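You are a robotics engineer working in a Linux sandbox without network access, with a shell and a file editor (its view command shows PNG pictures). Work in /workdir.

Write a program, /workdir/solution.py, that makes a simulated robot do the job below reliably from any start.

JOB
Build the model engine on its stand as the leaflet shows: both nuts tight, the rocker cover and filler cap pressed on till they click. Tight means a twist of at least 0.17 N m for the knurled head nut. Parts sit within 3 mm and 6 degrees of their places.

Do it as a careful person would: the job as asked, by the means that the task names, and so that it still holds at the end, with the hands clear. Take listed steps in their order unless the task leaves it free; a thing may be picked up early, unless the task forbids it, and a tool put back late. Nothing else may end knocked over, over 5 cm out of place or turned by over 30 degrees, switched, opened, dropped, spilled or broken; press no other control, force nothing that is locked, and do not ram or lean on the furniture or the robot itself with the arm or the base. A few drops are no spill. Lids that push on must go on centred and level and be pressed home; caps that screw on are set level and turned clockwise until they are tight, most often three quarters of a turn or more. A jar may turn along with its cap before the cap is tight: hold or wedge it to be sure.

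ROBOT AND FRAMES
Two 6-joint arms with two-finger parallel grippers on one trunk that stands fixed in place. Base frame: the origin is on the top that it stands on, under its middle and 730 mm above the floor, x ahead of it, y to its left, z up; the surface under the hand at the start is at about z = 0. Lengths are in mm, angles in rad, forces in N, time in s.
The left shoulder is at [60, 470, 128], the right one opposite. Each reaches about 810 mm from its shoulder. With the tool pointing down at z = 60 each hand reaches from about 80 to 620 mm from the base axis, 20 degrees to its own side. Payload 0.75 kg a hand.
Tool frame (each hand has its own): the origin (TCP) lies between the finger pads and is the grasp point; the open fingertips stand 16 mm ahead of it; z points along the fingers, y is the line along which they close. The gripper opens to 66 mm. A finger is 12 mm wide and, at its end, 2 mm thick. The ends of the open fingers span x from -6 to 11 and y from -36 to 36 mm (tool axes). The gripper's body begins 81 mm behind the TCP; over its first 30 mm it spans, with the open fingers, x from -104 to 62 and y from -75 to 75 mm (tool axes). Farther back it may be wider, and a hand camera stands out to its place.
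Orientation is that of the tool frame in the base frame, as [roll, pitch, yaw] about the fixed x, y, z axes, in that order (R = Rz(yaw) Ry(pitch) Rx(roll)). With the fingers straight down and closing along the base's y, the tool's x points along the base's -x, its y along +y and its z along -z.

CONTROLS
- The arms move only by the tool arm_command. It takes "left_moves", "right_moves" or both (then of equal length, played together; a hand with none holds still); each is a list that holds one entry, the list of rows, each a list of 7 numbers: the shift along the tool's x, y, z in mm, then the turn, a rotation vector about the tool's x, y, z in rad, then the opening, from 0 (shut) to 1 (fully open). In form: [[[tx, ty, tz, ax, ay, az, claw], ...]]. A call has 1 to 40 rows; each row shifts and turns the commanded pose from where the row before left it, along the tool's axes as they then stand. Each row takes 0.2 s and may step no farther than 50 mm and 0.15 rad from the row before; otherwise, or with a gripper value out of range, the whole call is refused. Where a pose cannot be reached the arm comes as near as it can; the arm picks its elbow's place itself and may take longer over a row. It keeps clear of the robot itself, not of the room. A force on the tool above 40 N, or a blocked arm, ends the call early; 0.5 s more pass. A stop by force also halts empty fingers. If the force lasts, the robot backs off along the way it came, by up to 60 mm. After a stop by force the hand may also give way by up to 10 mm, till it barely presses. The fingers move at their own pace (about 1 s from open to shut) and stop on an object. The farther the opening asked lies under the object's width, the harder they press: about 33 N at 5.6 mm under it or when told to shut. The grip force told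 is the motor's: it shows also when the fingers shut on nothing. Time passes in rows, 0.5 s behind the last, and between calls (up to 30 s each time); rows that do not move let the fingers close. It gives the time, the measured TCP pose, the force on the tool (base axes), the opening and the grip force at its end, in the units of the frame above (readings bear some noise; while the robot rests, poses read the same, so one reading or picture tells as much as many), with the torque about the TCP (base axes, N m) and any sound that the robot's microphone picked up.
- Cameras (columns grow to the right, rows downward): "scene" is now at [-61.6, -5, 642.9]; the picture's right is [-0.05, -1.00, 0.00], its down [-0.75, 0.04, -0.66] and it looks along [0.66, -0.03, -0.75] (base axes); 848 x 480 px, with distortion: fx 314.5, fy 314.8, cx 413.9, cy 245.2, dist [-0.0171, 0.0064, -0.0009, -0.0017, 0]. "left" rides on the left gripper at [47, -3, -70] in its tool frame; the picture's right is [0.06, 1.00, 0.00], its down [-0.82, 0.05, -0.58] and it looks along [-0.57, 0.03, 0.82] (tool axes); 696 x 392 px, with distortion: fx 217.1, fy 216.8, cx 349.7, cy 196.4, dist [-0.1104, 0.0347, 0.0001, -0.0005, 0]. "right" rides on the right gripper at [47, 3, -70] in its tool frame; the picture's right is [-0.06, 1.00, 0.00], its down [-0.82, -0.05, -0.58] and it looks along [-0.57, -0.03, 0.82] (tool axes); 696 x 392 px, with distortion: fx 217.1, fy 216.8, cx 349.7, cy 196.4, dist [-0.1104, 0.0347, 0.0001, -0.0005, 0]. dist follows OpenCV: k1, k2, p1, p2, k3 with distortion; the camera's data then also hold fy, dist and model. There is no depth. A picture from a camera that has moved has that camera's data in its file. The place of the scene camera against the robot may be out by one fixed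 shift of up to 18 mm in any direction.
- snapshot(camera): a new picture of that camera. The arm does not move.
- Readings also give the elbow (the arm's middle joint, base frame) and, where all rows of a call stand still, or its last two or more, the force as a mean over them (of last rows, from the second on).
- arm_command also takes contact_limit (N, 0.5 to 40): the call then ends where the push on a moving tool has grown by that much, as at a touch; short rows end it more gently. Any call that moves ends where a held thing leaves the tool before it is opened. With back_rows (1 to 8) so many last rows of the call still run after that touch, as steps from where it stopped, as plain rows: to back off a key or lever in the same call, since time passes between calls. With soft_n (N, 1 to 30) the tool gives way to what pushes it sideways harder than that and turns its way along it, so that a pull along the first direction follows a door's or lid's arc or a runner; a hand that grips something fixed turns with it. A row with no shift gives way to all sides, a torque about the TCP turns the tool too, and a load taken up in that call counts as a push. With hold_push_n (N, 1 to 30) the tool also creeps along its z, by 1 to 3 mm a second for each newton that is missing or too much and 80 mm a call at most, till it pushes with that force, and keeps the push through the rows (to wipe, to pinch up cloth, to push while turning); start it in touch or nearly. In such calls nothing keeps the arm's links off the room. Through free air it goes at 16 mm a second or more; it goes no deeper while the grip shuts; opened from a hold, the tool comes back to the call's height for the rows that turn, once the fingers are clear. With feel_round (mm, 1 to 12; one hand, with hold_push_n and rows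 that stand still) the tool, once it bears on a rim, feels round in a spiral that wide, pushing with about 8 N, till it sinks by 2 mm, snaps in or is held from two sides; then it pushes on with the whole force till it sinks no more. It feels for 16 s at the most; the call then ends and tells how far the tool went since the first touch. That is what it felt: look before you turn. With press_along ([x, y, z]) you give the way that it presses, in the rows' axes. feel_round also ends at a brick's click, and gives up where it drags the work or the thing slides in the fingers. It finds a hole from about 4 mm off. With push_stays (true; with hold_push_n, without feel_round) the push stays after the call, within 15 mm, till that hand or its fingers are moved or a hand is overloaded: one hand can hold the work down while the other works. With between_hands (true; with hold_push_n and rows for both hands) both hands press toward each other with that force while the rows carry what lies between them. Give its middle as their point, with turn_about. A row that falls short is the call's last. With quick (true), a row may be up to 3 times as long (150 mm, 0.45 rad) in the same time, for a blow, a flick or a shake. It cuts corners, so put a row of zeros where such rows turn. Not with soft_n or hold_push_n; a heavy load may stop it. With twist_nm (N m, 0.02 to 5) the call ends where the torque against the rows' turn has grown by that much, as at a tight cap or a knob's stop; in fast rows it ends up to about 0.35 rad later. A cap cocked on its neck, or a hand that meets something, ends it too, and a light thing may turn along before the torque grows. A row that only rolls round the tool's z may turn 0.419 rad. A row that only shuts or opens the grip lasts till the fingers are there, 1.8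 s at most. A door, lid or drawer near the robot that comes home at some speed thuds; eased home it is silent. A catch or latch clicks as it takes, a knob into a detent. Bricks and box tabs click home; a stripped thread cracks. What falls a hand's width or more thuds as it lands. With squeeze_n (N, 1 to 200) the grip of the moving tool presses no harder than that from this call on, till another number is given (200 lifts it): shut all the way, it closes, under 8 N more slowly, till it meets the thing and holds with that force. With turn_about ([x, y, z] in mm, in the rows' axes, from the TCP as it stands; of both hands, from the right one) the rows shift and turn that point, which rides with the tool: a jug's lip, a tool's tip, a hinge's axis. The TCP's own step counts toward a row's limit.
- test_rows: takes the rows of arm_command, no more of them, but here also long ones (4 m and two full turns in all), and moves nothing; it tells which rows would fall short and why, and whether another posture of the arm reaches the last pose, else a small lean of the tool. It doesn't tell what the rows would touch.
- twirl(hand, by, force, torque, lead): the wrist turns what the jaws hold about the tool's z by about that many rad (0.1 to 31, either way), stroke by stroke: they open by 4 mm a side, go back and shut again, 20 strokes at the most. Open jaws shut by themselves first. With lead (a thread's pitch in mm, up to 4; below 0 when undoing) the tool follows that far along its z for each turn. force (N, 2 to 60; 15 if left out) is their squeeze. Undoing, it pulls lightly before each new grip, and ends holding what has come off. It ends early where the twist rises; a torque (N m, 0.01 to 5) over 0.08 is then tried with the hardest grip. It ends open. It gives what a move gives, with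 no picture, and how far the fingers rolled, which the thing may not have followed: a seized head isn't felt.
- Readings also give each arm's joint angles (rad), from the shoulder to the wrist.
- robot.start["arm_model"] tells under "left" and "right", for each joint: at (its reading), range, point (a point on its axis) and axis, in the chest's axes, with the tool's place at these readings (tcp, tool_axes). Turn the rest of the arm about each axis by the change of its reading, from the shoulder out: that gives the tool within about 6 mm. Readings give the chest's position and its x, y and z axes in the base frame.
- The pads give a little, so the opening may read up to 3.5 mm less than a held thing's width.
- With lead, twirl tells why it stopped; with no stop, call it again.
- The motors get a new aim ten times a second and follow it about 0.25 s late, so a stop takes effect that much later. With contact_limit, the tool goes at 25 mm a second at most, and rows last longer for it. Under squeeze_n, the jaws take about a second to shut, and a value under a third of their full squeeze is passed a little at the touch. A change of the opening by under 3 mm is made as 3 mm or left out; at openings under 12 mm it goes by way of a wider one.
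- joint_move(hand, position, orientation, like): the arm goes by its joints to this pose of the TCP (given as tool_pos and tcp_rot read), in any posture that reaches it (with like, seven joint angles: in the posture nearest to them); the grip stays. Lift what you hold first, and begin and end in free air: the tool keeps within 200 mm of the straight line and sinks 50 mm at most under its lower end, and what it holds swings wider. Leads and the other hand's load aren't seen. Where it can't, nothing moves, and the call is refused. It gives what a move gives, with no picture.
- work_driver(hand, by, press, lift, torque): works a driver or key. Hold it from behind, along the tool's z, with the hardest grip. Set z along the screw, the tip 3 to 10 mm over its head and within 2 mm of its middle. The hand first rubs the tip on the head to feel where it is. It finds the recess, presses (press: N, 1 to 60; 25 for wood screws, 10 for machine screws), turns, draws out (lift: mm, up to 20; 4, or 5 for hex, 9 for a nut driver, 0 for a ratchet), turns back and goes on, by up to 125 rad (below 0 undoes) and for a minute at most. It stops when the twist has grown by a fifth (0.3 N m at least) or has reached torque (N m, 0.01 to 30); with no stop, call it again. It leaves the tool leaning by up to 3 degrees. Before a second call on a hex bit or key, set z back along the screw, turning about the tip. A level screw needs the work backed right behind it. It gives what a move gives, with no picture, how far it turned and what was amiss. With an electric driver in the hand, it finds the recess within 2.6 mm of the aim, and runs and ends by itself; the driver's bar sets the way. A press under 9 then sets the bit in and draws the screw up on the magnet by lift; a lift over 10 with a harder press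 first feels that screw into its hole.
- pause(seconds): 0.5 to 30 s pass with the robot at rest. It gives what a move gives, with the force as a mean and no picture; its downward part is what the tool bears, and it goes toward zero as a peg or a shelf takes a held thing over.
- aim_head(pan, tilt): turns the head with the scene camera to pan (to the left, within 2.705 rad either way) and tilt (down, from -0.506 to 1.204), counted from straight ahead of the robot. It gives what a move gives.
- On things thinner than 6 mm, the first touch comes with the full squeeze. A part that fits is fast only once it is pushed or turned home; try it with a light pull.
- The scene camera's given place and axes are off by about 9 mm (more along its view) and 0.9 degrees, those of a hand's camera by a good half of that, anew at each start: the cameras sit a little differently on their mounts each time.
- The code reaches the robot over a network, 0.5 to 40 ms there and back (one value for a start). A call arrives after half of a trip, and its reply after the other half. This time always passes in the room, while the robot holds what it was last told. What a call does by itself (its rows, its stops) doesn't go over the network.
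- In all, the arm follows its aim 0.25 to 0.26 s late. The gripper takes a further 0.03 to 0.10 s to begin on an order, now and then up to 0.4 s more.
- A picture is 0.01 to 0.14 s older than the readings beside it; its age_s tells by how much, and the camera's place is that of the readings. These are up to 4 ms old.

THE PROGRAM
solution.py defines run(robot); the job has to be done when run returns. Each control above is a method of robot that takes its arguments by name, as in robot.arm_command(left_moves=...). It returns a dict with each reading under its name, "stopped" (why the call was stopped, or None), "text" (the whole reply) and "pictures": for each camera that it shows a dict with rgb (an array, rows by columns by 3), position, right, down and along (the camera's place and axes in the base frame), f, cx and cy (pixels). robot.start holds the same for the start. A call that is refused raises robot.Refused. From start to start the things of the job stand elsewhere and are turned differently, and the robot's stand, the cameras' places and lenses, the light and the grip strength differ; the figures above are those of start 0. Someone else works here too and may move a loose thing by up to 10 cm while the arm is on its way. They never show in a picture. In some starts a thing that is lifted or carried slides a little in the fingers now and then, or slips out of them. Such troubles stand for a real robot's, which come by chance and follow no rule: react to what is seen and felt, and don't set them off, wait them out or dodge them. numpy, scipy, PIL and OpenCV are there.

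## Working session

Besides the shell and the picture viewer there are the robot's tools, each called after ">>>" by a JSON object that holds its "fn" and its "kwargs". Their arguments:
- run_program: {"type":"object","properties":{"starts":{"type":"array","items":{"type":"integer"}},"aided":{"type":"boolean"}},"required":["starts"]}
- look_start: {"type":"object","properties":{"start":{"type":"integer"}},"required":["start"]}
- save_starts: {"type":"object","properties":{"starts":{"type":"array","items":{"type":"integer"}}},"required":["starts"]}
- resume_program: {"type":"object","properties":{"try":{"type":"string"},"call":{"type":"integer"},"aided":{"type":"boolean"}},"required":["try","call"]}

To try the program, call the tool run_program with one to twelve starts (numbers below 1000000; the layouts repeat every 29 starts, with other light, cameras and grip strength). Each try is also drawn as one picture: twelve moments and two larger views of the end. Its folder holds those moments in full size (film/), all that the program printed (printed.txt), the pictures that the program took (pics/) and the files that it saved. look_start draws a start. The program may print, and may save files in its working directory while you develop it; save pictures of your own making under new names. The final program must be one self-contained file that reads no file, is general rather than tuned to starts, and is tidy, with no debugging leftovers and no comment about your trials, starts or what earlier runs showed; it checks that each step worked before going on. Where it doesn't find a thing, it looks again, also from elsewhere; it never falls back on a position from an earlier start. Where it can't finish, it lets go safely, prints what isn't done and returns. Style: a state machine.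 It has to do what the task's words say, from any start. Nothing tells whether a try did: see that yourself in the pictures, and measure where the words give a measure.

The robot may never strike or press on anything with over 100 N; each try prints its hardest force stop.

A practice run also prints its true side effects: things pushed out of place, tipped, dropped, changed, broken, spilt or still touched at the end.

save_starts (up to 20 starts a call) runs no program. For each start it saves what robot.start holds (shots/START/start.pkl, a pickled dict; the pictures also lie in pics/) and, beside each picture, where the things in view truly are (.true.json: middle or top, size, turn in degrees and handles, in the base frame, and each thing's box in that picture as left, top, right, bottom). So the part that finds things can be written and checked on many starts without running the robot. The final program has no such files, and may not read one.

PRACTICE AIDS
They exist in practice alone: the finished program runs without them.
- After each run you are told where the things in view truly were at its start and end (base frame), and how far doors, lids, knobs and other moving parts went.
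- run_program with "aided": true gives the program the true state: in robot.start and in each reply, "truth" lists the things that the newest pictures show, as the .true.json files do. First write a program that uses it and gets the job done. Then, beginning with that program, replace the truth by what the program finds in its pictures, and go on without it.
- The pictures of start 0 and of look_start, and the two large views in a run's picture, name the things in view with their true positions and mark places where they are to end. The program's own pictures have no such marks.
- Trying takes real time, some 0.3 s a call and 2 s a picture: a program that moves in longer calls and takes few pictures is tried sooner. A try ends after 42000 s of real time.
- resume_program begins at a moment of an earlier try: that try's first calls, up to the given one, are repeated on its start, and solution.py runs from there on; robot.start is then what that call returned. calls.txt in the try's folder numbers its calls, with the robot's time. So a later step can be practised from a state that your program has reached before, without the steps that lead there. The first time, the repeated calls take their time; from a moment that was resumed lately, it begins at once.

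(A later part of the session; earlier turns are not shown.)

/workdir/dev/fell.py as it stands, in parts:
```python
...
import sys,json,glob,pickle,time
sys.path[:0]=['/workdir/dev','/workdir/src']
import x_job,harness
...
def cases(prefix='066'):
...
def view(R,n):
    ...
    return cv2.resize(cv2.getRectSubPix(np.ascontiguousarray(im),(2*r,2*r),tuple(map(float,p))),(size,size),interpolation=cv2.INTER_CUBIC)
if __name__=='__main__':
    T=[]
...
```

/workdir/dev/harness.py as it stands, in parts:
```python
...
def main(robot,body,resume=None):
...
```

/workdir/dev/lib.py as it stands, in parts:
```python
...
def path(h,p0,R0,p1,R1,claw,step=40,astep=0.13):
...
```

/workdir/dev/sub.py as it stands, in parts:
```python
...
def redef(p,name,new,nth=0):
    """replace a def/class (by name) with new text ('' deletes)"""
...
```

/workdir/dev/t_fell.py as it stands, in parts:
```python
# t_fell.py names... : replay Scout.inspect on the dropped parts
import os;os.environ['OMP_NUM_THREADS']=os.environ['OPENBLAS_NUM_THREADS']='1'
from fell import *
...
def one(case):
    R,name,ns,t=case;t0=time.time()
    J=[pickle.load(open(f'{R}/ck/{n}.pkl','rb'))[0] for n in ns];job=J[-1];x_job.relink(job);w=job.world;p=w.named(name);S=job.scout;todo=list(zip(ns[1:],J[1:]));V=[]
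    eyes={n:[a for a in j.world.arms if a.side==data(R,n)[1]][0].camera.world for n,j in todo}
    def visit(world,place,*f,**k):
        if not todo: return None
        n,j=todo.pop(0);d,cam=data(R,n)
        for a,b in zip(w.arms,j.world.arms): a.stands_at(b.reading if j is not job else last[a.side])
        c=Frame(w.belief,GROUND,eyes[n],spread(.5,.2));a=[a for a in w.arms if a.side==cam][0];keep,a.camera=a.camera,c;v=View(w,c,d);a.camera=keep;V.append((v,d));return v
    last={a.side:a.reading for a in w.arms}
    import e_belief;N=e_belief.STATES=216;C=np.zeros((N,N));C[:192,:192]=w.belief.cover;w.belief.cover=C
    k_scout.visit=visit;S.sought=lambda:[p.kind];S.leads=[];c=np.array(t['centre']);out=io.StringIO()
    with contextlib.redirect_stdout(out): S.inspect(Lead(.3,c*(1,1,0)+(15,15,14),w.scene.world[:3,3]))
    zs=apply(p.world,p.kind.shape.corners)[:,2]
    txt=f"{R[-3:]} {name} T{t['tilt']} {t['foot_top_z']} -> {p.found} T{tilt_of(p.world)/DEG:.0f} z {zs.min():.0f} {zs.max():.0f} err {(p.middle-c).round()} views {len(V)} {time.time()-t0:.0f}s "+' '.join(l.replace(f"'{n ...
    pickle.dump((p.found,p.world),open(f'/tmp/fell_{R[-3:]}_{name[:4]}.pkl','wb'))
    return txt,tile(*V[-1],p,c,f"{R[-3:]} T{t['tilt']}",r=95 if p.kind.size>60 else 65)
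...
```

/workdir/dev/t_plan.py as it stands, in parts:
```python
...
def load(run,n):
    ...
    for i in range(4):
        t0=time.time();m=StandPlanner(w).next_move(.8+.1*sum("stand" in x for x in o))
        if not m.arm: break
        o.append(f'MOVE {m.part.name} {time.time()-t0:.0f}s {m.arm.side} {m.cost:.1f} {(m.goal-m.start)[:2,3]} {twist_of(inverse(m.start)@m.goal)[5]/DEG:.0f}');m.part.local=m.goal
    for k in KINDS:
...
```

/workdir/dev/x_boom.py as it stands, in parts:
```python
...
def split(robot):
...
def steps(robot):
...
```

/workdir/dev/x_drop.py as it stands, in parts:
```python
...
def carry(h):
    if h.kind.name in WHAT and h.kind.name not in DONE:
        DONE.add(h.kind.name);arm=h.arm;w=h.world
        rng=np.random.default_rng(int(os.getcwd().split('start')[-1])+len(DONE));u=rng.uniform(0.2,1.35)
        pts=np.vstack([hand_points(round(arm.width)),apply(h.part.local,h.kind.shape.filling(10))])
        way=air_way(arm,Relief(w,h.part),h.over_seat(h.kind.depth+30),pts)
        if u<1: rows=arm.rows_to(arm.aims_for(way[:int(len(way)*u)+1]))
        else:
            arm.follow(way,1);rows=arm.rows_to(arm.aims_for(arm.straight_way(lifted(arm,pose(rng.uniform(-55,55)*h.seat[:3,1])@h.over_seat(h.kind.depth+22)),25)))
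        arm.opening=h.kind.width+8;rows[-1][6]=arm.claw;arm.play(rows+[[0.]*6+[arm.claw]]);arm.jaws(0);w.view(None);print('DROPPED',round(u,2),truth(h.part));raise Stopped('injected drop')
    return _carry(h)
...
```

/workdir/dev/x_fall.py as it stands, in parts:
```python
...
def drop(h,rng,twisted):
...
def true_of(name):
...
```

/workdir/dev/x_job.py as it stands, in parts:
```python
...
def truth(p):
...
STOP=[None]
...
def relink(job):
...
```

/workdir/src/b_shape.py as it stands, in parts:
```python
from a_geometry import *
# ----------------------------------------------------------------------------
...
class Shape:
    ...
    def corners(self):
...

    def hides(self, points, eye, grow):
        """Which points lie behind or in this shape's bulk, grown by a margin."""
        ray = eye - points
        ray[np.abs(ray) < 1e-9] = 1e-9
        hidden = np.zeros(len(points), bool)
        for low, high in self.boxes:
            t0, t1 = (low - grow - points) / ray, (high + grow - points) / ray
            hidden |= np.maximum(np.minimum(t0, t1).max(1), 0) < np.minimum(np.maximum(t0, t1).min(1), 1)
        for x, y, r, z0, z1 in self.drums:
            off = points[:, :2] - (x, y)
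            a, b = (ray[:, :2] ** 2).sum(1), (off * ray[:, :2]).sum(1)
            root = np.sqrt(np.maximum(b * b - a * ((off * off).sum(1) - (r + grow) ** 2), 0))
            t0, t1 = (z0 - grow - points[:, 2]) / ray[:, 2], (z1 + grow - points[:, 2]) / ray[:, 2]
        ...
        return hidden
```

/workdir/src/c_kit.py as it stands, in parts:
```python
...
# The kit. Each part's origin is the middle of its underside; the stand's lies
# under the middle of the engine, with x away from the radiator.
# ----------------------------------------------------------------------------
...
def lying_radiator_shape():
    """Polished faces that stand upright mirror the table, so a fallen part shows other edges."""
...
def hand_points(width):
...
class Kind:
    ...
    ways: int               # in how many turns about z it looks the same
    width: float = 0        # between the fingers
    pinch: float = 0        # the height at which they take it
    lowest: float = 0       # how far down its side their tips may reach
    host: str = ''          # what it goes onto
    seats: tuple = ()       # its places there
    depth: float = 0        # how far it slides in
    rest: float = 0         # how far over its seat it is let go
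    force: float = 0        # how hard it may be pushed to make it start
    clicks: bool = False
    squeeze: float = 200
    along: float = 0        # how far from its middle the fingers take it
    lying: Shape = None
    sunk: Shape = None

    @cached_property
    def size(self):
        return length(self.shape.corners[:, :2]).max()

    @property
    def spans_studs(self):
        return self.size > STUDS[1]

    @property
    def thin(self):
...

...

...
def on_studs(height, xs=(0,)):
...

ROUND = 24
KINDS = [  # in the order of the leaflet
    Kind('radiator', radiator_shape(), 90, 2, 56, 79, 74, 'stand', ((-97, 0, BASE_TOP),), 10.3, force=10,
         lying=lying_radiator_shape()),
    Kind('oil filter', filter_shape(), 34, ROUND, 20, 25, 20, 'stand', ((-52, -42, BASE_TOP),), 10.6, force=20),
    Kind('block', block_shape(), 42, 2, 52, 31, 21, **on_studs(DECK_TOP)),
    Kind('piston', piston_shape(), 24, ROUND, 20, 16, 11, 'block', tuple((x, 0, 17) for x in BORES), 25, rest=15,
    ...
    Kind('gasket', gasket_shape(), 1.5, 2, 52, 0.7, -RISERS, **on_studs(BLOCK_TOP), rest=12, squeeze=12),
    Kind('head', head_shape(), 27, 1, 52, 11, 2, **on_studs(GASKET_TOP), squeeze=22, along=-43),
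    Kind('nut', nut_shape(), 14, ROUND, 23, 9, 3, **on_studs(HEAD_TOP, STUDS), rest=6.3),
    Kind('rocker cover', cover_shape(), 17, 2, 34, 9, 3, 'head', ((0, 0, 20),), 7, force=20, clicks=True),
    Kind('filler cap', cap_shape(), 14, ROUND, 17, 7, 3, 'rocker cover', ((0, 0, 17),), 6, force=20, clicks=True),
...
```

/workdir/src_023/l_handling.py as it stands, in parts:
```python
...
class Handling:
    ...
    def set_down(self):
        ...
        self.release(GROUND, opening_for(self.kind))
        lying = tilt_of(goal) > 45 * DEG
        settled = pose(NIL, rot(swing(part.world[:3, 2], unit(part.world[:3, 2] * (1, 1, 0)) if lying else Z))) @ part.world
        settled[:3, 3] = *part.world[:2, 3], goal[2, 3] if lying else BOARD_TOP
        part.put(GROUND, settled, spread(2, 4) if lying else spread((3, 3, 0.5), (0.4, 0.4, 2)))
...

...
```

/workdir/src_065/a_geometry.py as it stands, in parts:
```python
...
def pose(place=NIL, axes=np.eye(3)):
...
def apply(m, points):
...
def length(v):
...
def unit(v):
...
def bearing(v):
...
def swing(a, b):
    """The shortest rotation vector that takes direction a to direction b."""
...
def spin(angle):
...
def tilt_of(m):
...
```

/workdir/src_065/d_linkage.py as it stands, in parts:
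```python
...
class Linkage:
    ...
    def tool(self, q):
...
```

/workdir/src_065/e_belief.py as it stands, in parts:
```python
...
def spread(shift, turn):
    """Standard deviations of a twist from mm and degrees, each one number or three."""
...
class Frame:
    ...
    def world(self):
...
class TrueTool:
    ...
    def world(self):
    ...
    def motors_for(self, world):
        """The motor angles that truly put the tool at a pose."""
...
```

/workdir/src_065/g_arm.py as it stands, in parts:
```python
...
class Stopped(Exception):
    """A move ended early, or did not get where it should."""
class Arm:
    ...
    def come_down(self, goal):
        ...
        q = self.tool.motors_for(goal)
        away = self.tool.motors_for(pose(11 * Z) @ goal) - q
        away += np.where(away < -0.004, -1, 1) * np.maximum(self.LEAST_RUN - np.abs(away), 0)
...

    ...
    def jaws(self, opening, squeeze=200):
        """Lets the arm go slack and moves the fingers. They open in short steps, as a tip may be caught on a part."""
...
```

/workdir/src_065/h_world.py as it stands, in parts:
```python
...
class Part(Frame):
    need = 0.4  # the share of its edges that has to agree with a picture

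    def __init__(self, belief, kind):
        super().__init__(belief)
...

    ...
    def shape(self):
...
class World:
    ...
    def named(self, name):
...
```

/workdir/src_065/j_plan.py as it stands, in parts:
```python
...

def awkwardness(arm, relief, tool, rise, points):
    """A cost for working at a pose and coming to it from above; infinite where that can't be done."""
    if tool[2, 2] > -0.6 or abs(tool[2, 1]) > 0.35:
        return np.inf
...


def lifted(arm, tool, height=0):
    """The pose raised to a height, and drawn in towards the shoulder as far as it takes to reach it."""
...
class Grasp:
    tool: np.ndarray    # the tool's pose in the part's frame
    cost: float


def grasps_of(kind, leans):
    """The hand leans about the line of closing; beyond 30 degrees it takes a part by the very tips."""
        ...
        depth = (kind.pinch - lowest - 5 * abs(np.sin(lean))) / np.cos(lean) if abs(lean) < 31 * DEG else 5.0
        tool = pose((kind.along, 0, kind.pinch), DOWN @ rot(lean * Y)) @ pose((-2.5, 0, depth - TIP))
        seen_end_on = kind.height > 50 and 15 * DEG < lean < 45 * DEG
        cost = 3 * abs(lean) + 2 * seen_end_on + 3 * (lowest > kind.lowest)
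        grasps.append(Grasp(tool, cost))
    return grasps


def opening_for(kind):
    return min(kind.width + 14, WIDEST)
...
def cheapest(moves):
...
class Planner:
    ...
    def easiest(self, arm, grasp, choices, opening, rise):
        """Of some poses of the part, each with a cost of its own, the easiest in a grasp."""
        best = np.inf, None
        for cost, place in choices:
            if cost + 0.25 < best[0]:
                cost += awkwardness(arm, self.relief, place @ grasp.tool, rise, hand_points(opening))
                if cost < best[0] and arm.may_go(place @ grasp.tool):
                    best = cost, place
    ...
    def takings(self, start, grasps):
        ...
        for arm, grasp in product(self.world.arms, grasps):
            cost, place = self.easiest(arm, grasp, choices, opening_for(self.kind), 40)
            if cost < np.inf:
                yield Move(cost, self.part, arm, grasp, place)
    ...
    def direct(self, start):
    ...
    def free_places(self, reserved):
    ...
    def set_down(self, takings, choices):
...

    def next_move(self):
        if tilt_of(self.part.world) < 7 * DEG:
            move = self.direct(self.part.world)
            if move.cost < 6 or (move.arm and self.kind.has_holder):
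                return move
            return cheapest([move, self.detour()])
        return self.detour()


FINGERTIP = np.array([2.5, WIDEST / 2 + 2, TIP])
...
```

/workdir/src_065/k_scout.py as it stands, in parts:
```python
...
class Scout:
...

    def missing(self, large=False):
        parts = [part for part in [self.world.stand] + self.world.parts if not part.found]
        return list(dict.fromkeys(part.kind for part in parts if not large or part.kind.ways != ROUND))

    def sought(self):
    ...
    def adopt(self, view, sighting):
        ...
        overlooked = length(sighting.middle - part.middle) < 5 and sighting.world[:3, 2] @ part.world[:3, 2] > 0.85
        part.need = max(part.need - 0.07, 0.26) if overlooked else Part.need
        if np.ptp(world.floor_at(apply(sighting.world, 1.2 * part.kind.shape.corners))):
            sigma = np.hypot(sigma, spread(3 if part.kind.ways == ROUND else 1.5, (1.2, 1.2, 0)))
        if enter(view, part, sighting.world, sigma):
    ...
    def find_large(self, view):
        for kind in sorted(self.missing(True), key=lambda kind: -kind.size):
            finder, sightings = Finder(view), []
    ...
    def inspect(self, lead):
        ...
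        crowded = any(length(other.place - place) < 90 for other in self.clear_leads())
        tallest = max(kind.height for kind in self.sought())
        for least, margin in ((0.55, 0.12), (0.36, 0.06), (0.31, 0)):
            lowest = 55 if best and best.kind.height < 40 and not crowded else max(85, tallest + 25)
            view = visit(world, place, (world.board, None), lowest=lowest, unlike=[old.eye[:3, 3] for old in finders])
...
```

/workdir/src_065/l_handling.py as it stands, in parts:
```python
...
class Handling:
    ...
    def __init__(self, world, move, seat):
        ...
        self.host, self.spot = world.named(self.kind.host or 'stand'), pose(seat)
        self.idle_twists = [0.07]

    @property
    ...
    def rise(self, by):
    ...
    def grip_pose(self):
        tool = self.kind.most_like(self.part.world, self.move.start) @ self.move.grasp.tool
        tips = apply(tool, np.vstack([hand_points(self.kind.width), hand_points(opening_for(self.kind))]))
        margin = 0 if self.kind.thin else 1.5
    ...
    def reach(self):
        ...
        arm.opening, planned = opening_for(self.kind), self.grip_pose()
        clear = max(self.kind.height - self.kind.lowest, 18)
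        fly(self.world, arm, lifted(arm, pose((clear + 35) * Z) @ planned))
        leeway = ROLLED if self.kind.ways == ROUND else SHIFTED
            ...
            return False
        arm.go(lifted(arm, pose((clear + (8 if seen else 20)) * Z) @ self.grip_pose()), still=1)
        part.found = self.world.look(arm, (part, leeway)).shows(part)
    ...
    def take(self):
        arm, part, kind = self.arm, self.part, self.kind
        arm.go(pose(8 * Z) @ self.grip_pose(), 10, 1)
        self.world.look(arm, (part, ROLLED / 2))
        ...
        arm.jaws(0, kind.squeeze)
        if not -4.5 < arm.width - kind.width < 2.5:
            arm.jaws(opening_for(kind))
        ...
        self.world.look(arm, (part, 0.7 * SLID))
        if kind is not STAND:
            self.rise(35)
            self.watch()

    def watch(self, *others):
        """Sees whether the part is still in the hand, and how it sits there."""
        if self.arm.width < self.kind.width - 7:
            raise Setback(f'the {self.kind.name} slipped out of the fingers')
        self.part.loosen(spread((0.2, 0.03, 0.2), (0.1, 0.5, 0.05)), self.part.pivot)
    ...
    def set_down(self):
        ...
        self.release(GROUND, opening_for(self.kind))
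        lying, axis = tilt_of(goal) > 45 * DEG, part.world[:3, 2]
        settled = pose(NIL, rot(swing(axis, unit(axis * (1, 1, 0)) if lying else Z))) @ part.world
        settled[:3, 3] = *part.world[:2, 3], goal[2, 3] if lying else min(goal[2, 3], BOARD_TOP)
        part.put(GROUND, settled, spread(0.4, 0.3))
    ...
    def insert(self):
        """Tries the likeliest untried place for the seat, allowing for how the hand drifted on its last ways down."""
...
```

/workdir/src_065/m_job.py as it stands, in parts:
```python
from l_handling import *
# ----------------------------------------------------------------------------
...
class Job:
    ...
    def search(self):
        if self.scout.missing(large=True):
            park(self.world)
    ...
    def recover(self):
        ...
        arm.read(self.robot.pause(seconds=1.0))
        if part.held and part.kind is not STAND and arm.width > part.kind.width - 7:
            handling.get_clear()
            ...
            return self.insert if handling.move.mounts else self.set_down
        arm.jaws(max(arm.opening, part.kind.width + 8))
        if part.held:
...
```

View /tmp/a.png

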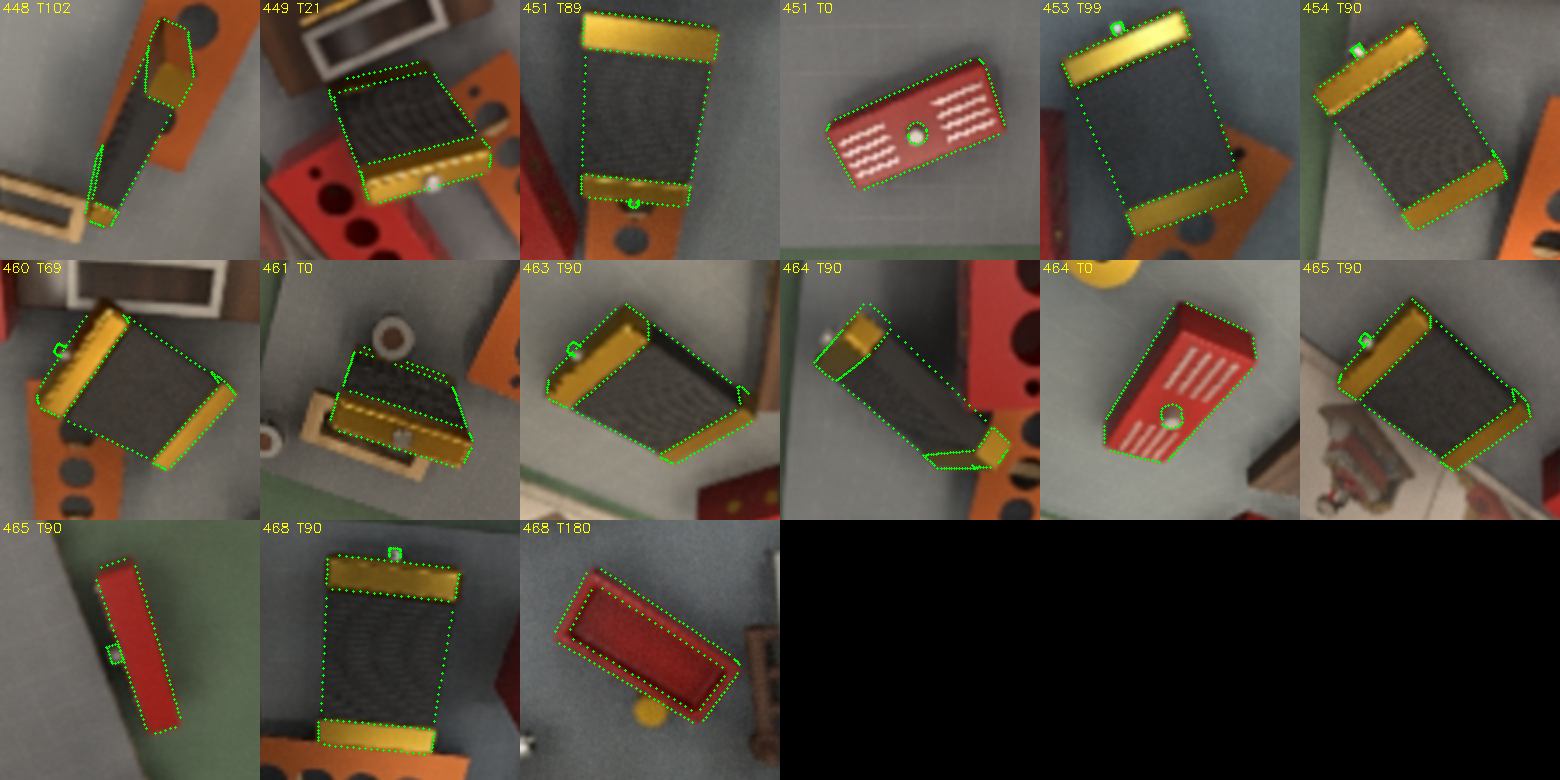

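```bash
cd /workdir && cat > /tmp/e.py <<'E'
import sys;sys.path.insert(0,'/workdir/dev');from sub import *
# geometry
open(path('a_geometry'),'a').write('''

def above(tool, by):
    """The tool's pose raised as steeply as it can be with something between its fingers."""
    return pose(by * unit(Z - tool[2, 1] * tool[:3, 1])) @ tool
''')
sub('g_arm',"self.tool.motors_for(pose(11 * Z) @ goal)","self.tool.motors_for(above(goal, 11))")
# kit
sub('c_kit','''    lying: Shape = None
''','''    holds: tuple = ()       # where they can take it to turn it over, and how wide it is there
    lying: Shape = None
''')
sub('c_kit','''    @property
    def spans_studs(self):''','''    @cached_property
    def extent(self):
        return np.ptp(self.shape.corners, axis=0).max()

    @property
    def spans_studs(self):''')
sub('c_kit','''ROUND = 24
''','''def crosswise(axis, widths, *places):
    """Holds from all four sides of a part's long axis."""
    return tuple((pose(place, rot(i * 90 * DEG * axis)), widths[i % 2]) for place in places for i in range(4))


ROUND = 24
''')
sub('c_kit',"         lying=lying_radiator_shape()),","         holds=crosswise(Z, (56, 14), (0, 0, 79)), lying=lying_radiator_shape()),")
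sub('c_kit',"**on_studs(DECK_TOP)),","**on_studs(DECK_TOP), holds=crosswise(X, (52, 42), (0, 0, 21))),")
sub('c_kit',"squeeze=22, along=-43),","squeeze=22, along=-43,\n         holds=crosswise(X, (52, 20), (-43, 0, 10), (48, 0, 10))),")
sub('c_kit',"((0, 0, 20),), 7, force=20, clicks=True),","((0, 0, 20),), 7, force=20, clicks=True,\n         holds=crosswise(X, (34, 17), (20, 0, 8.5))),")
# world
sub('h_world','''    need = 0.4  # the share of its edges that has to agree with a picture
''','''    need = 0.4      # the share of its edges that has to agree with a picture
    as_laid = True  # whether it can be taken to stand the way it was laid out
''')
# scout
sub('k_scout','''        part.need = max(part.need - 0.07, 0.26) if overlooked else Part.need
''','''        part.need = max(part.need - 0.07, 0.26) if overlooked else Part.need
        part.as_laid &= part is world.stand or not overlooked
''')
sub('k_scout','''        return list(dict.fromkeys(part.kind for part in parts if not large or part.kind.ways != ROUND))
''','''        return list(dict.fromkeys(part.kind for part in parts))

    def missing_large(self):
        """Those that the scene camera can make out."""
        return [kind for kind in self.missing() if kind.ways != ROUND and self.world.named(kind.name).as_laid]
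''')
sub('k_scout',"def missing(self, large=False):","def missing(self):")
sub('k_scout',"self.missing(True)","self.missing_large()")
sub('m_job',"self.scout.missing(large=True)","self.scout.missing_large()")
sub('k_scout',"tallest = max(kind.height for kind in self.sought())","tallest = max(kind.extent for kind in self.sought())")
sub('k_scout',"best.kind.height < 40 and not crowded else max(85, tallest + 25)","best.kind.extent < 45 and not crowded else max(85, tallest + 25)")
# plan
sub('j_plan','''def awkwardness(arm, relief, tool, rise, points):''','''def awkwardness(arm, relief, tool, rise, points, slant=0.35):''')
sub('j_plan',"abs(tool[2, 1]) > 0.35:","abs(tool[2, 1]) > slant:")
sub('j_plan','''    cost: float


def grasps_of''','''    width: float
    cost: float = 0.0

    @property
    def opening(self):
        return min(self.width + 14, WIDEST)


def gripping(hold, lean, depth):
    """The tool's pose that leans about the y axis of a hold, with the fingertips so far beyond it."""
    return hold @ pose(NIL, DOWN @ rot(lean * Y)) @ pose((-2.5, 0, depth - TIP))


def grasps_of''')
sub('j_plan','''        tool = pose((kind.along, 0, kind.pinch), DOWN @ rot(lean * Y)) @ pose((-2.5, 0, depth - TIP))
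''','')
sub('j_plan',"Grasp(tool, cost)","Grasp(gripping(pose((kind.along, 0, kind.pinch)), lean, depth), kind.width, cost)")
redef('j_plan','opening_for','''
def turning_grasps(kind, leans):
    """Grasps from any side from which the hand does not run into the part."""
    if not kind.holds:
        return grasps_of(kind, leans)
    grasps = [Grasp(gripping(hold, lean * DEG, 5), width) for hold, width in kind.holds for lean in leans]
    return [grasp for grasp in grasps if not any(
        kind.shape.contains(apply(grasp.tool, hand_points(width))).any() for width in (grasp.width + 2, grasp.opening))]
''')
sub('b_shape','''    def hides(self''','''    def contains(self, points):
        return self.hides(points, points + 0.01, 0)

    def hides(self''')
sub('j_plan','''        best = np.inf, None
        for cost, place in choices:
            if cost + 0.25 < best[0]:
                cost += awkwardness(arm, self.relief, place @ grasp.tool, rise, hand_points(opening))
''','''        best, slant = (np.inf, None), 0.72 if self.kind.holds else 0.35
        for cost, place in choices:
            if cost + 0.25 < best[0]:
                cost += awkwardness(arm, self.relief, place @ grasp.tool, rise, hand_points(opening), slant)
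''')
sub('j_plan',"choices, opening_for(self.kind), 40)\n            if cost < np.inf","choices, grasp.opening, 40)\n            if cost < np.inf")
sub('j_plan',"choices, opening_for(self.kind), 40)","choices, move.grasp.opening, 40)")
redef('j_plan','resting','''
    def resting(self, place, axes):
        """The part's poses at a place, tilted like these axes, for all headings."""
        foot = (self.kind.shape.corners @ axes[2]).min() * Z + axes[:, 2] * self.kind.pinch * (1, 1, 0)
        return [pose(place) @ spin(heading * DEG) @ pose(-foot, axes) for heading in range(0, 360, 15)]
''')
redef('j_plan','detour','''
    def upright_goals(self, places):
        """Poses from which the part can be mounted, each with the cost of that."""
        kind, goals = self.kind, []
        foot = length(kind.shape.corners[kind.shape.corners[:, 2] < 1, :2]).min()
        slack = min(0.35 * np.arctan2(foot, kind.height / 2), 15 * DEG)
        for place in places:
            onward = self.direct(pose(place) @ spin(bearing(self.seat[:3, 0]))).cost
            for share in (0, 0.5, -0.5, 1, -1) if kind.ways == ROUND else [0]:
                for goal in self.resting(place, rot(share * slack * Y)):
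                    cost = onward if kind.ways == ROUND else self.direct(goal).cost
                    goals.append((cost + 1.5 * abs(share) + length(place - self.part.middle) / 600, goal))
        return goals

    def halfway_goals(self, places, attitudes, grasps):
        """Poses from which the part can be turned on in one of these grasps, each with the cost of that."""
        return [(2 * cheapest(self.takings(goal, grasps)).cost, goal)
                for place, axes in product(places, attitudes) for goal in self.resting(place, axes)]

    def detour(self, *reserved):
        """A move that stands the part up, or else gives it a quarter turn, or else only brings it into the open."""
        kind, start, places = self.kind, self.part.world, self.free_places(reserved)
        takings = sorted(self.takings(start, turning_grasps(kind, np.arange(-180, 180, 7.5))),
                         key=lambda move: move.cost)
        move = self.set_down(takings, self.upright_goals(places))
        if kind.thin or tilt_of(start) < 20 * DEG or not takings:
            return move
        slanting = turning_grasps(kind, (45, -45, 135, -135))
        up = max((X, -X, Y, -Y, Z, -Z), key=start[2, :3].dot)
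        for extra, attitudes, grasps in (
                (6, [rot(swing(end, Z)) for end in (X, -X)], [grasp for grasp in slanting if grasp.tool[2, 2] < -0.5]),
                (12, [start[:3, :3] @ rot(swing(up, start[2, :3]))], slanting)):
            if move.cost > extra + 3:
                other = self.set_down(takings, self.halfway_goals(places, attitudes, grasps))
                move = cheapest([move, replace(other, cost=other.cost + extra)])
        return move
''')
redef('j_plan','next_move','''
    def next_move(self):
        if tilt_of(self.part.world) < 7 * DEG or self.kind.ways != ROUND:
            move = self.direct(self.part.world)
            if move.cost < 6 or (move.arm and self.kind.has_holder):
                return move
            return cheapest([move, self.detour()])
        return self.detour()
''')
# handling
sub('l_handling','''        self.idle_twists = [0.07]
''','''        self.grasp, self.idle_twists = move.grasp, [0.07]
''')
sub('l_handling',"opening_for(self.kind)","self.grasp.opening",0)
sub('l_handling',"opening_for(kind)","self.grasp.opening",0)
sub('l_handling',"self.move.grasp.","self.grasp.",0)
sub('l_handling',"hand_points(self.kind.width)","hand_points(self.grasp.width)")
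sub('l_handling',"clear = max(self.kind.height - self.kind.lowest, 18)","clear = max(self.kind.height - self.kind.lowest, 18, self.kind.size * abs(part.world[2, 0]))")
sub('l_handling',"lifted(arm, pose((clear + 35) * Z) @ planned)","lifted(arm, above(planned, clear + 35))")
sub('l_handling',"lifted(arm, pose((clear + (8 if seen else 20)) * Z) @ self.grip_pose())","lifted(arm, above(self.grip_pose(), clear + (8 if seen else 20)))")
sub('l_handling',"pose(8 * Z) @ self.grip_pose()","above(self.grip_pose(), 8)")
sub('l_handling',"arm.width - kind.width < 2.5","arm.width - self.grasp.width < 2.5")
sub('l_handling','''        if kind is not STAND:
            self.rise(35)''','''        if kind is not STAND:
            part.as_laid = False
            self.rise(35)''')
sub('l_handling','''        if self.arm.width < self.kind.width - 7:
            raise''','''        if self.slipped:
            raise''')
sub('l_handling','''    def watch(self, *others):''','''    @property
    def slipped(self):
        return self.arm.width < self.grasp.width - 7

    def watch(self, *others):''')
sub('m_job',"and arm.width > part.kind.width - 7:","and not handling.slipped:")
sub('m_job',"part.kind.width + 8","handling.grasp.width + 8")
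sub('l_handling','''        lying, axis = tilt_of(goal) > 45 * DEG, part.world[:3, 2]
        settled = pose(NIL, rot(swing(axis, unit(axis * (1, 1, 0)) if lying else Z))) @ part.world
''','''        lying = tilt_of(goal) > 45 * DEG
        settled = pose(NIL, rot(swing(part.world[:3, :3] @ (goal[2, :3] if lying else Z), Z))) @ part.world
''')
E
python3 /tmp/e.py; grep -n "opening_for" src/*.py
cat > dev/t_turn.py <<'E'
# plan the recovery of each dropped part offline
import os;os.environ['OMP_NUM_THREADS']=os.environ['OPENBLAS_NUM_THREADS']='1'
from t_plan import *
from fell import cases,x_job
from multiprocessing import Pool
def up(W): i=np.abs(W[2,:3]).argmax();return '+-'[int(W[2,i]<0)]+'xyz'[i]+f'{np.arccos(min(1,abs(W[2,i])))/DEG:.0f}'
def chain(w,p):
    seat=w.stand.world@pose(HEAD_TOP*Z if p.name=='rocker cover' else p.kind.seats[0]);d=[]
    for i in range(6):
        t0=time.time();m=Planner(w,p,seat).next_move()
        if not m.arm: d.append(up(p.world)+' NO');break
        d.append(f'{up(p.world)} {m.arm.side[0]}{m.cost:.1f}/w{m.grasp.width}/'+','.join(str(round(180-tilt_of(e@m.grasp.tool)/DEG)) for e in (m.start,m.goal))+f' {time.time()-t0:.0f}s')
        if m.mounts: break
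        p.local=m.goal
    return ' > '.join(d)
def one(case):
    R,name,ns,t=case;job=load(R.split('/')[-1],ns[-1]);w=job.world;p=w.named(name)
    order=['block','radiator','rocker cover','head']
    p.found,W=pickle.load(open(f'/tmp/fell_{R[-3:]}_{name[:4]}.pkl','rb'));p.put(GROUND,W,spread(1,1))
    return f'{R[-3:]} {name[:5]} '+chain(w,p)
if __name__=='__main__':
    C=[c for c in cases() if (c[1][:4] in sys.argv or c[1][:4]+c[0][-3:] in sys.argv)]
    with Pool(2) as P:
        for txt in P.imap(one,C): print(txt,flush=True)
E
time python3 dev/t_turn.py bloc head radi rock
```

```text
448 block +y30 r12.5/w42/47,52 1s > +x0 l3.1/w52/50,39 0s
448 radia +y12 l4.6/w14/49,52 2s > +z0 l0.6/w56/0,1 0s
448 rocke -z24 r11.1/w34/47,45 2s > +x0 r3.7/w34/50,39 0s
448 head +z19 r2.5/w52/19,1 0s
449 block +z0 l2.5/w52/30,30 0s
449 radia +z23 l1.4/w56/23,0 0s
451 block +z0 l2.4/w52/30,30 0s
451 radia -x2 l5.0/w56/49,40 0s
451 rocke +z5 r1.3/w34/14,10 0s
451 head +z0 r2.0/w52/20,20 0s
453 radia +x14 NO
453 head +z21 r3.0/w52/21,15 1s > +z0 r0.6/w52/0,0 0s
454 block +z0 l2.0/w52/20,20 0s
454 radia +x1 l7.3/w56/7,8 2s > -x0 l3.5/w56/50,40 0s
454 rocke -z13 r10.1/w34/25,53 2s > -x0 r3.5/w34/50,40 0s
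454 head +z0 r3.5/w52/30,30 0s
460 block +z4 l2.1/w52/24,20 0s
460 radia +x18 l9.6/w56/33,15 2s > +x0 l3.5/w56/50,40 0s
460 rocke -z26 l11.0/w34/48,45 2s > -x0 l2.7/w34/50,40 0s
460 head +z38 l4.9/w52/39,30 0s
461 block +y0 r9.4/w42/45,45 1s > +x0 r2.9/w52/50,40 0s
461 radia +z1 l0.6/w56/1,0 0s
461 rocke -z23 r10.9/w34/41,53 2s > +x0 r2.7/w34/50,40 0s
461 head +z32 r4.1/w52/49,30 0s
462 block -y19 l12.8/w42/40,52 1s > -x0 r2.9/w52/50,40 0s
463 block +z15 l2.5/w52/18,10 0s
463 radia +x1 r5.7/w56/51,40 0s
463 rocke +z25 r4.5/w34/25,0 0s
463 head +z8 r0.7/w52/8,0 0s
464 block +z0 l1.7/w52/0,0 0s
464 radia -y37 l6.6/w14/50,52 2s > +z0 r0.6/w56/0,0 0s
464 rocke +z0 r0.6/w34/0,0 0s
464 head +z14 r1.8/w52/10,15 1s > +z0 r0.5/w52/0,0 0s
465 block +z13 l3.3/w52/24,20 0s
465 radia +x3 NO
465 rocke +y8 l10.9/w17/33,52 2s > -x0 l2.6/w34/50,40 0s
465 head -z11 r10.3/w52/43,45 1s > +x0 r4.5/w52/45,45 1s > +z0 r1.3/w52/10,10 0s
468 block +y1 r9.4/w42/45,45 1s > -x0 r2.9/w52/50,40 0s
468 radia -x5 l7.4/w56/10,15 2s > -x0 l5.7/w56/50,40 0s
468 rocke -z6 r10.1/w34/45,45 2s > -x0 r2.9/w34/50,40 0s
468 head +z0 r2.3/w52/0,0 1s > +z0 r1.5/w52/10,10 0s
real	0m18.697s
user	0m35.452s
sys	0m0.300s
```

```bash
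cd /workdir && cat dev/x_head.py dev/brief.sh; cat > dev/x_turn.py <<'E'
# short job; each large part is let go once in flight
from x_job import *
import x_job
from x_fall import drop,true_of
DONE=set();WHAT=['radiator','block','head','rocker cover'];DROP=WHAT;SEED=[0]
_carry=Handling.carry
def carry(h):
    n=h.kind.name
    if n in DROP and not getattr(h.part,'dropped',0):
        h.part.dropped=1;rng=np.random.default_rng(int(os.getcwd().split('start')[-1].split('_')[0])*7+WHAT.index(n)+SEED[0])
        u=drop(h,rng,n!='radiator');h.world.view(None);t=true_of(n);print('DROPPED',n,t and t['tilt'],file=sys.__stdout__);print('DROPPED',round(u,2),truth(h.part))
        h.rise(25);h.arm.jaws(0);raise Stopped('injected drop')
    return _carry(h)
Handling.carry=carry
_leave=Handling.leave_on_seat
def leave(h):
    g=h.world.named('gasket');g.seat_at=lambda *a:None;_leave(h);del g.seat_at
Handling.leave_on_seat=leave
def body(robot,obj):
    K={k.name:k for k in KINDS};job,name=obj or (Job(robot),'survey');left=[k.name for k,_ in job.steps] if obj else WHAT
    if obj: relink(job)
    job.steps=[(K[n],K[n].seats[0]) for n in left];job.MOST_PLACES=18
    STOP[0]=lambda job,name:job.setbacks>=4 or job.moves>=8
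    job.run(getattr(job,name))
    if job.steps and job.steps[0][0].name=='radiator' and not job.world.named('radiator').held:
        print('RADIATOR FAILED',job.trouble,file=sys.__stdout__);job.steps.pop(0);job.world.named('radiator').found=True;job.setbacks=job.moves=0;job.run(job.choose)
    print('LEFT',[k.name for k,_ in job.steps],job.trouble,file=sys.__stdout__)
E
cat > solution.py <<'E'
import sys; sys.path[:0]=['/workdir/dev']
import harness,x_turn
def run(robot): harness.main(robot,x_turn.body)
E
```

```text
# short job: radiator, block, gasket, head (aided)
from x_job import *
import x_job
def body(robot,obj):
    job,name=obj or (Job(robot),'survey');names=[k.name for k,_ in job.steps]
    if obj: relink(job)
    job.steps=[(k,k.seats[0]) for k in KINDS if k.name in ('radiator','block','gasket','head') and k.name in names]
    job.run(getattr(job,name))
    print('LEFT',[k.name for k,_ in job.steps],job.trouble,file=sys.__stdout__)
#!/bin/bash
# brief.sh RUN : one line per part
python3 - "$1" <<'P'
import sys,re
L=open(f'/workdir/runs/{sys.argv[1]}/log.txt').read().split('\n');out=[];cur='';ns=0
def flush():
    global cur
    if cur: out.append(cur)
    cur=''
for l in L:
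    l=re.sub(r' +',' ',l).replace('[ ','[')
    m=re.match(r'== \[(\d+)\] t=(\d+) real=\d+ (\w+) ?(.*?)( me .*)?$',l)
    if m:
        n,t,s,k=m.group(1,2,3,4)
        if s=='PICK': flush();cur=f'[{n}] {k.strip()[-7:]}'
        elif s in('SEARCH','RECOVER','DRAG','SET_DOWN','FINISH','REVIEW'): cur+=f' {s}[{n},t{t}]'
        elif s=='SCREW': cur+='.'
        continue
    if l.startswith(' move'): m=re.search(r'(left|right) cost (\S+) mounts (\w+) lean (\[.*?\])',l);cur+=f' {m[1][0]}{m[2]} {m[4].replace(" ","")} '
    elif l.startswith(' align'): cur+='a'
    elif l.startswith(' thread'): cur+=' t'+'/'.join(l.split()[1:3])
    elif l.startswith(' rim'): cur+=' RIM'+l.split()[1]+' '
    elif l.startswith(' end'): cur+=l.replace(' 0. ]',']').replace(' -0. ]',']')
    elif l.startswith(' share'): cur+=' |'+l[7:]
    elif l.startswith(' seated'):
        v=[abs(float(x)) for x in l[l.index('[')+1:-1].split()]
        if max(v)>1.5 and not cur.endswith(l[l.index('['):]): cur+=l[l.index('['):]
    elif 'nut miss' in l: cur+=','
    elif l.startswith(' tighten'): cur+=' T'+''.join(l.split()[-4:])
    elif l.startswith(' inspect'): cur+='i'
    elif l.startswith(' ADOPT'): cur+='+'
    elif l.startswith('Setback'): cur+=' !!'+l[9:70]
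    elif 'heard' in l: cur+=' '+re.search(r"'heard': '(.*?)'",l)[1].upper()
    elif 'stopped in' in l: cur+=' STOP'+l.split()[0]+l.split(':')[1][:22]
    elif l.startswith(('END','Traceback','Given','STOPPED','The eng')) or 'Error' in l: flush();out.append(l)
flush();print('\n'.join(out))
P
```

>>> {"fn": "run_program", "kwargs": {"starts": [461,465,468,463], "aided": true}}

```text
start 461: the program ran to its end; ended at 891 s after 1002 calls; force stops 0; side effects: none; picture: runs/067_start461/film.png
truly, at the start (base frame, mm): engine display stand middle [362.0, -39.0, 70.0], turned -90.0 degrees; model engine block middle [463.0, 96.0, 30.0], turned 86.0 degrees; model piston middle [303.0, 182.0, 21.0], turned -160.0 degrees; model piston middle [243.0, 259.0, 21.0], turned -155.0 degrees; model piston middle [462.0, 225.0, 21.0], turned 145.0 degrees; model head gasket middle [392.0, 165.0, 19.0], turned -90.0 degrees; model cylinder head middle [461.0, -252.0, 28.0], turned -90.0 degrees; model air cleaner middle [271.0, -227.0, 18.0], turned 59.0 degrees; model exhaust stack middle [437.0, -425.0, 39.0], turned -2.0 degrees; model radiator core middle [452.0, 283.0, 54.0], turned -90.0 degrees; model oil filter middle [210.0, 171.0, 26.0], turned 34.0 degrees; knurled head nut middle [260.0, 116.0, 16.0], turned -149.0 degrees; knurled head nut middle [248.0, 3.0, 16.0], turned -48.0 degrees; model rocker cover middle [216.0, -343.0, 21.0], turned -48.0 degrees; model filler cap middle [373.0, -238.0, 16.0], turned 26.0 degrees; engine project board middle [362.0, -47.0, 12.0], turned -90.0 degrees
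truly, at the end (base frame, mm): engine display stand middle [362.0, -38.0, 70.0], turned -90.0 degrees; model engine block middle [363.0, -45.0, 74.0], turned 90.0 degrees; model piston middle [507.0, 301.0, 21.0], turned -83.0 degrees; model piston middle [303.0, 182.0, 21.0], turned -160.0 degrees; model piston middle [243.0, 259.0, 21.0], turned -155.0 degrees; model piston middle [462.0, 228.0, 21.0], turned 145.0 degrees; model head gasket middle [394.0, 166.0, 19.0], turned -90.0 degrees; model cylinder head middle [367.0, -45.0, 114.0], turned -90.0 degrees; model air cleaner middle [271.0, -227.0, 18.0], turned 59.0 degrees; model exhaust stack middle [437.0, -424.0, 39.0], turned -2.0 degrees; model radiator core middle [508.0, 193.0, 15.0], turned 0.0 degrees; model oil filter middle [210.0, 171.0, 26.0], turned 34.0 degrees; knurled head nut middle [260.0, 116.0, 16.0], turned -149.0 degrees; knurled head nut middle [248.0, 3.0, 16.0], turned -48.0 degrees; model rocker cover middle [363.0, -45.0, 127.0], turned 90.0 degrees; model filler cap middle [373.0, -237.0, 16.0], turned 26.0 degrees
DROPPED radiator 91
RADIATOR FAILED the radiator is out of reach
DROPPED block 0
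DROPPED head 17
DROPPED rocker cover 169
LEFT [] injected drop

start 465: the program ran to its end; ended at 549 s after 496 calls; force stops 0; side effects: none; picture: runs/067_start465/film.png
truly, at the start (base frame, mm): engine display stand middle [362.0, -39.0, 70.0], turned -90.0 degrees; model engine block middle [477.0, 165.0, 30.0], turned -90.0 degrees; model piston middle [538.0, 208.0, 12.0], turned 149.0 degrees; model piston middle [246.0, 354.0, 10.0], turned 3.0 degrees; model piston middle [462.0, 353.0, 10.0], turned 179.0 degrees; model piston middle [206.0, 103.0, 21.0], turned -42.0 degrees; model head gasket middle [392.0, 165.0, 19.0], turned -90.0 degrees; model cylinder head middle [461.0, -252.0, 28.0], turned -90.0 degrees; model air cleaner middle [353.0, -255.0, 18.0], turned 146.0 degrees; model exhaust stack middle [335.0, -387.0, 39.0], turned -18.0 degrees; model radiator core middle [452.0, 283.0, 54.0], turned -90.0 degrees; model oil filter middle [288.0, 197.0, 26.0], turned 82.0 degrees; knurled head nut middle [242.0, -359.0, 16.0], turned 175.0 degrees; knurled head nut middle [380.0, -359.0, 16.0], turned -161.0 degrees; model rocker cover middle [234.0, -62.0, 21.0], turned -122.0 degrees; model filler cap middle [500.0, -445.0, 7.0], turned -148.0 degrees
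truly, at the end (base frame, mm): engine display stand middle [362.0, -39.0, 70.0], turned -90.0 degrees; model engine block middle [362.0, -48.0, 74.0], turned -91.0 degrees; model piston middle [538.0, 208.0, 12.0], turned 149.0 degrees; model piston middle [246.0, 354.0, 10.0], turned 3.0 degrees; model piston middle [462.0, 353.0, 10.0], turned 179.0 degrees; model piston middle [206.0, 103.0, 21.0], turned -42.0 degrees; model head gasket middle [391.0, 166.0, 19.0], turned -89.0 degrees; model cylinder head middle [365.0, -47.0, 114.0], turned -90.0 degrees; model air cleaner middle [353.0, -255.0, 18.0], turned 146.0 degrees; model exhaust stack middle [335.0, -387.0, 39.0], turned -18.0 degrees; model radiator core middle [363.0, 50.0, 70.0], turned -90.0 degrees; model oil filter middle [288.0, 197.0, 26.0], turned 82.0 degrees; knurled head nut middle [242.0, -359.0, 16.0], turned 175.0 degrees; knurled head nut middle [380.0, -359.0, 16.0], turned -161.0 degrees; model rocker cover middle [362.0, -47.0, 127.0], turned -91.0 degrees; model filler cap middle [500.0, -445.0, 7.0], turned -148.0 degrees
DROPPED radiator 92
DROPPED block 0
DROPPED head 10
DROPPED rocker cover 0
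LEFT [] injected drop

start 468: the program ran to its end; ended at 669 s after 537 calls; force stops 0; side effects: rocker cover is still touched; picture: runs/067_start468/film.png
truly, at the start (base frame, mm): engine display stand middle [352.0, -37.0, 70.0], turned -89.0 degrees; model engine block middle [462.0, 103.0, 30.0], turned -102.0 degrees; model piston middle [540.0, 292.0, 12.0], turned -35.0 degrees; model piston middle [202.0, -86.0, 21.0], turned 20.0 degrees; model piston middle [259.0, 329.0, 21.0], turned -45.0 degrees; model piston middle [505.0, 253.0, 21.0], turned 89.0 degrees; model head gasket middle [380.0, 168.0, 19.0], turned -89.0 degrees; model cylinder head middle [453.0, -249.0, 28.0], turned -89.0 degrees; model air cleaner middle [425.0, -430.0, 16.0], turned 118.0 degrees; model exhaust stack middle [296.0, -247.0, 39.0], turned -60.0 degrees; model radiator core middle [439.0, 286.0, 54.0], turned -89.0 degrees; model oil filter middle [206.0, 268.0, 26.0], turned 94.0 degrees; knurled head nut middle [225.0, 2.0, 16.0], turned 129.0 degrees; knurled head nut middle [204.0, 80.0, 16.0], turned -25.0 degrees; model rocker cover middle [204.0, -304.0, 21.0], turned 104.0 degrees; model filler cap middle [358.0, -245.0, 16.0], turned -55.0 degrees
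truly, at the end (base frame, mm): engine display stand middle [352.0, -37.0, 70.0], turned -89.0 degrees; model engine block middle [352.0, -44.0, 74.0], turned -90.0 degrees; model piston middle [540.0, 292.0, 12.0], turned -35.0 degrees; model piston middle [202.0, -86.0, 21.0], turned 20.0 degrees; model piston middle [259.0, 329.0, 21.0], turned -45.0 degrees; model piston middle [505.0, 253.0, 21.0], turned 89.0 degrees; model head gasket middle [380.0, 168.0, 19.0], turned -89.0 degrees; model cylinder head middle [356.0, -44.0, 114.0], turned -90.0 degrees; model air cleaner middle [425.0, -430.0, 16.0], turned 117.0 degrees; model exhaust stack middle [296.0, -247.0, 39.0], turned -60.0 degrees; model radiator core middle [351.0, 52.0, 70.0], turned 91.0 degrees; model oil filter middle [206.0, 268.0, 26.0], turned 94.0 degrees; knurled head nut middle [225.0, 2.0, 16.0], turned 129.0 degrees; knurled head nut middle [204.0, 80.0, 16.0], turned -25.0 degrees; model rocker cover middle [283.0, -358.0, 202.0], turned -160.0 degrees; model filler cap middle [358.0, -244.0, 16.0], turned -55.0 degrees
DROPPED radiator 90
DROPPED block 0
DROPPED head 0
DROPPED rocker cover 90
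LEFT ['rocker cover'] the arm fell short

start 463: the program ran to its end; ended at 649 s after 466 calls; force stops 0; side effects: none; picture: runs/067_start463/film.png
truly, at the start (base frame, mm): engine display stand middle [266.0, -49.0, 70.0], turned 56.0 degrees; model engine block middle [462.0, 157.0, 30.0], turned -89.0 degrees; model piston middle [281.0, 311.0, 21.0], turned -34.0 degrees; model piston middle [379.0, 349.0, 12.0], turned 155.0 degrees; model piston middle [229.0, 344.0, 10.0], turned -171.0 degrees; model piston middle [267.0, 137.0, 21.0], turned 104.0 degrees; model head gasket middle [377.0, 155.0, 19.0], turned -89.0 degrees; model cylinder head middle [456.0, -260.0, 28.0], turned -89.0 degrees; model air cleaner middle [488.0, -399.0, 18.0], turned 178.0 degrees; model exhaust stack middle [300.0, -286.0, 39.0], turned 177.0 degrees; model radiator core middle [434.0, 275.0, 54.0], turned -89.0 degrees; model oil filter middle [234.0, 182.0, 26.0], turned 9.0 degrees; knurled head nut middle [301.0, -406.0, 16.0], turned 41.0 degrees; knurled head nut middle [352.0, -361.0, 16.0], turned -129.0 degrees; model rocker cover middle [355.0, -238.0, 21.0], turned -89.0 degrees; model filler cap middle [394.0, -429.0, 16.0], turned -24.0 degrees
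truly, at the end (base frame, mm): engine display stand middle [267.0, -49.0, 70.0], turned 56.0 degrees; model engine block middle [271.0, -42.0, 74.0], turned 56.0 degrees; model piston middle [281.0, 311.0, 21.0], turned -34.0 degrees; model piston middle [379.0, 349.0, 12.0], turned 155.0 degrees; model piston middle [229.0, 344.0, 10.0], turned -171.0 degrees; model piston middle [267.0, 138.0, 21.0], turned 104.0 degrees; model head gasket middle [376.0, 156.0, 19.0], turned -84.0 degrees; model cylinder head middle [269.0, -39.0, 114.0], turned 55.0 degrees; model air cleaner middle [488.0, -399.0, 18.0], turned 178.0 degrees; model exhaust stack middle [300.0, -286.0, 39.0], turned 177.0 degrees; model radiator core middle [217.0, -122.0, 70.0], turned -124.0 degrees; model oil filter middle [234.0, 182.0, 26.0], turned 9.0 degrees; knurled head nut middle [301.0, -406.0, 16.0], turned 41.0 degrees; knurled head nut middle [352.0, -360.0, 16.0], turned -129.0 degrees; model rocker cover middle [272.0, -42.0, 127.0], turned -124.0 degrees; model filler cap middle [394.0, -428.0, 16.0], turned -24.0 degrees
DROPPED radiator 90
DROPPED block 175
DROPPED head 0
DROPPED rocker cover 0
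LEFT [] injected drop
```

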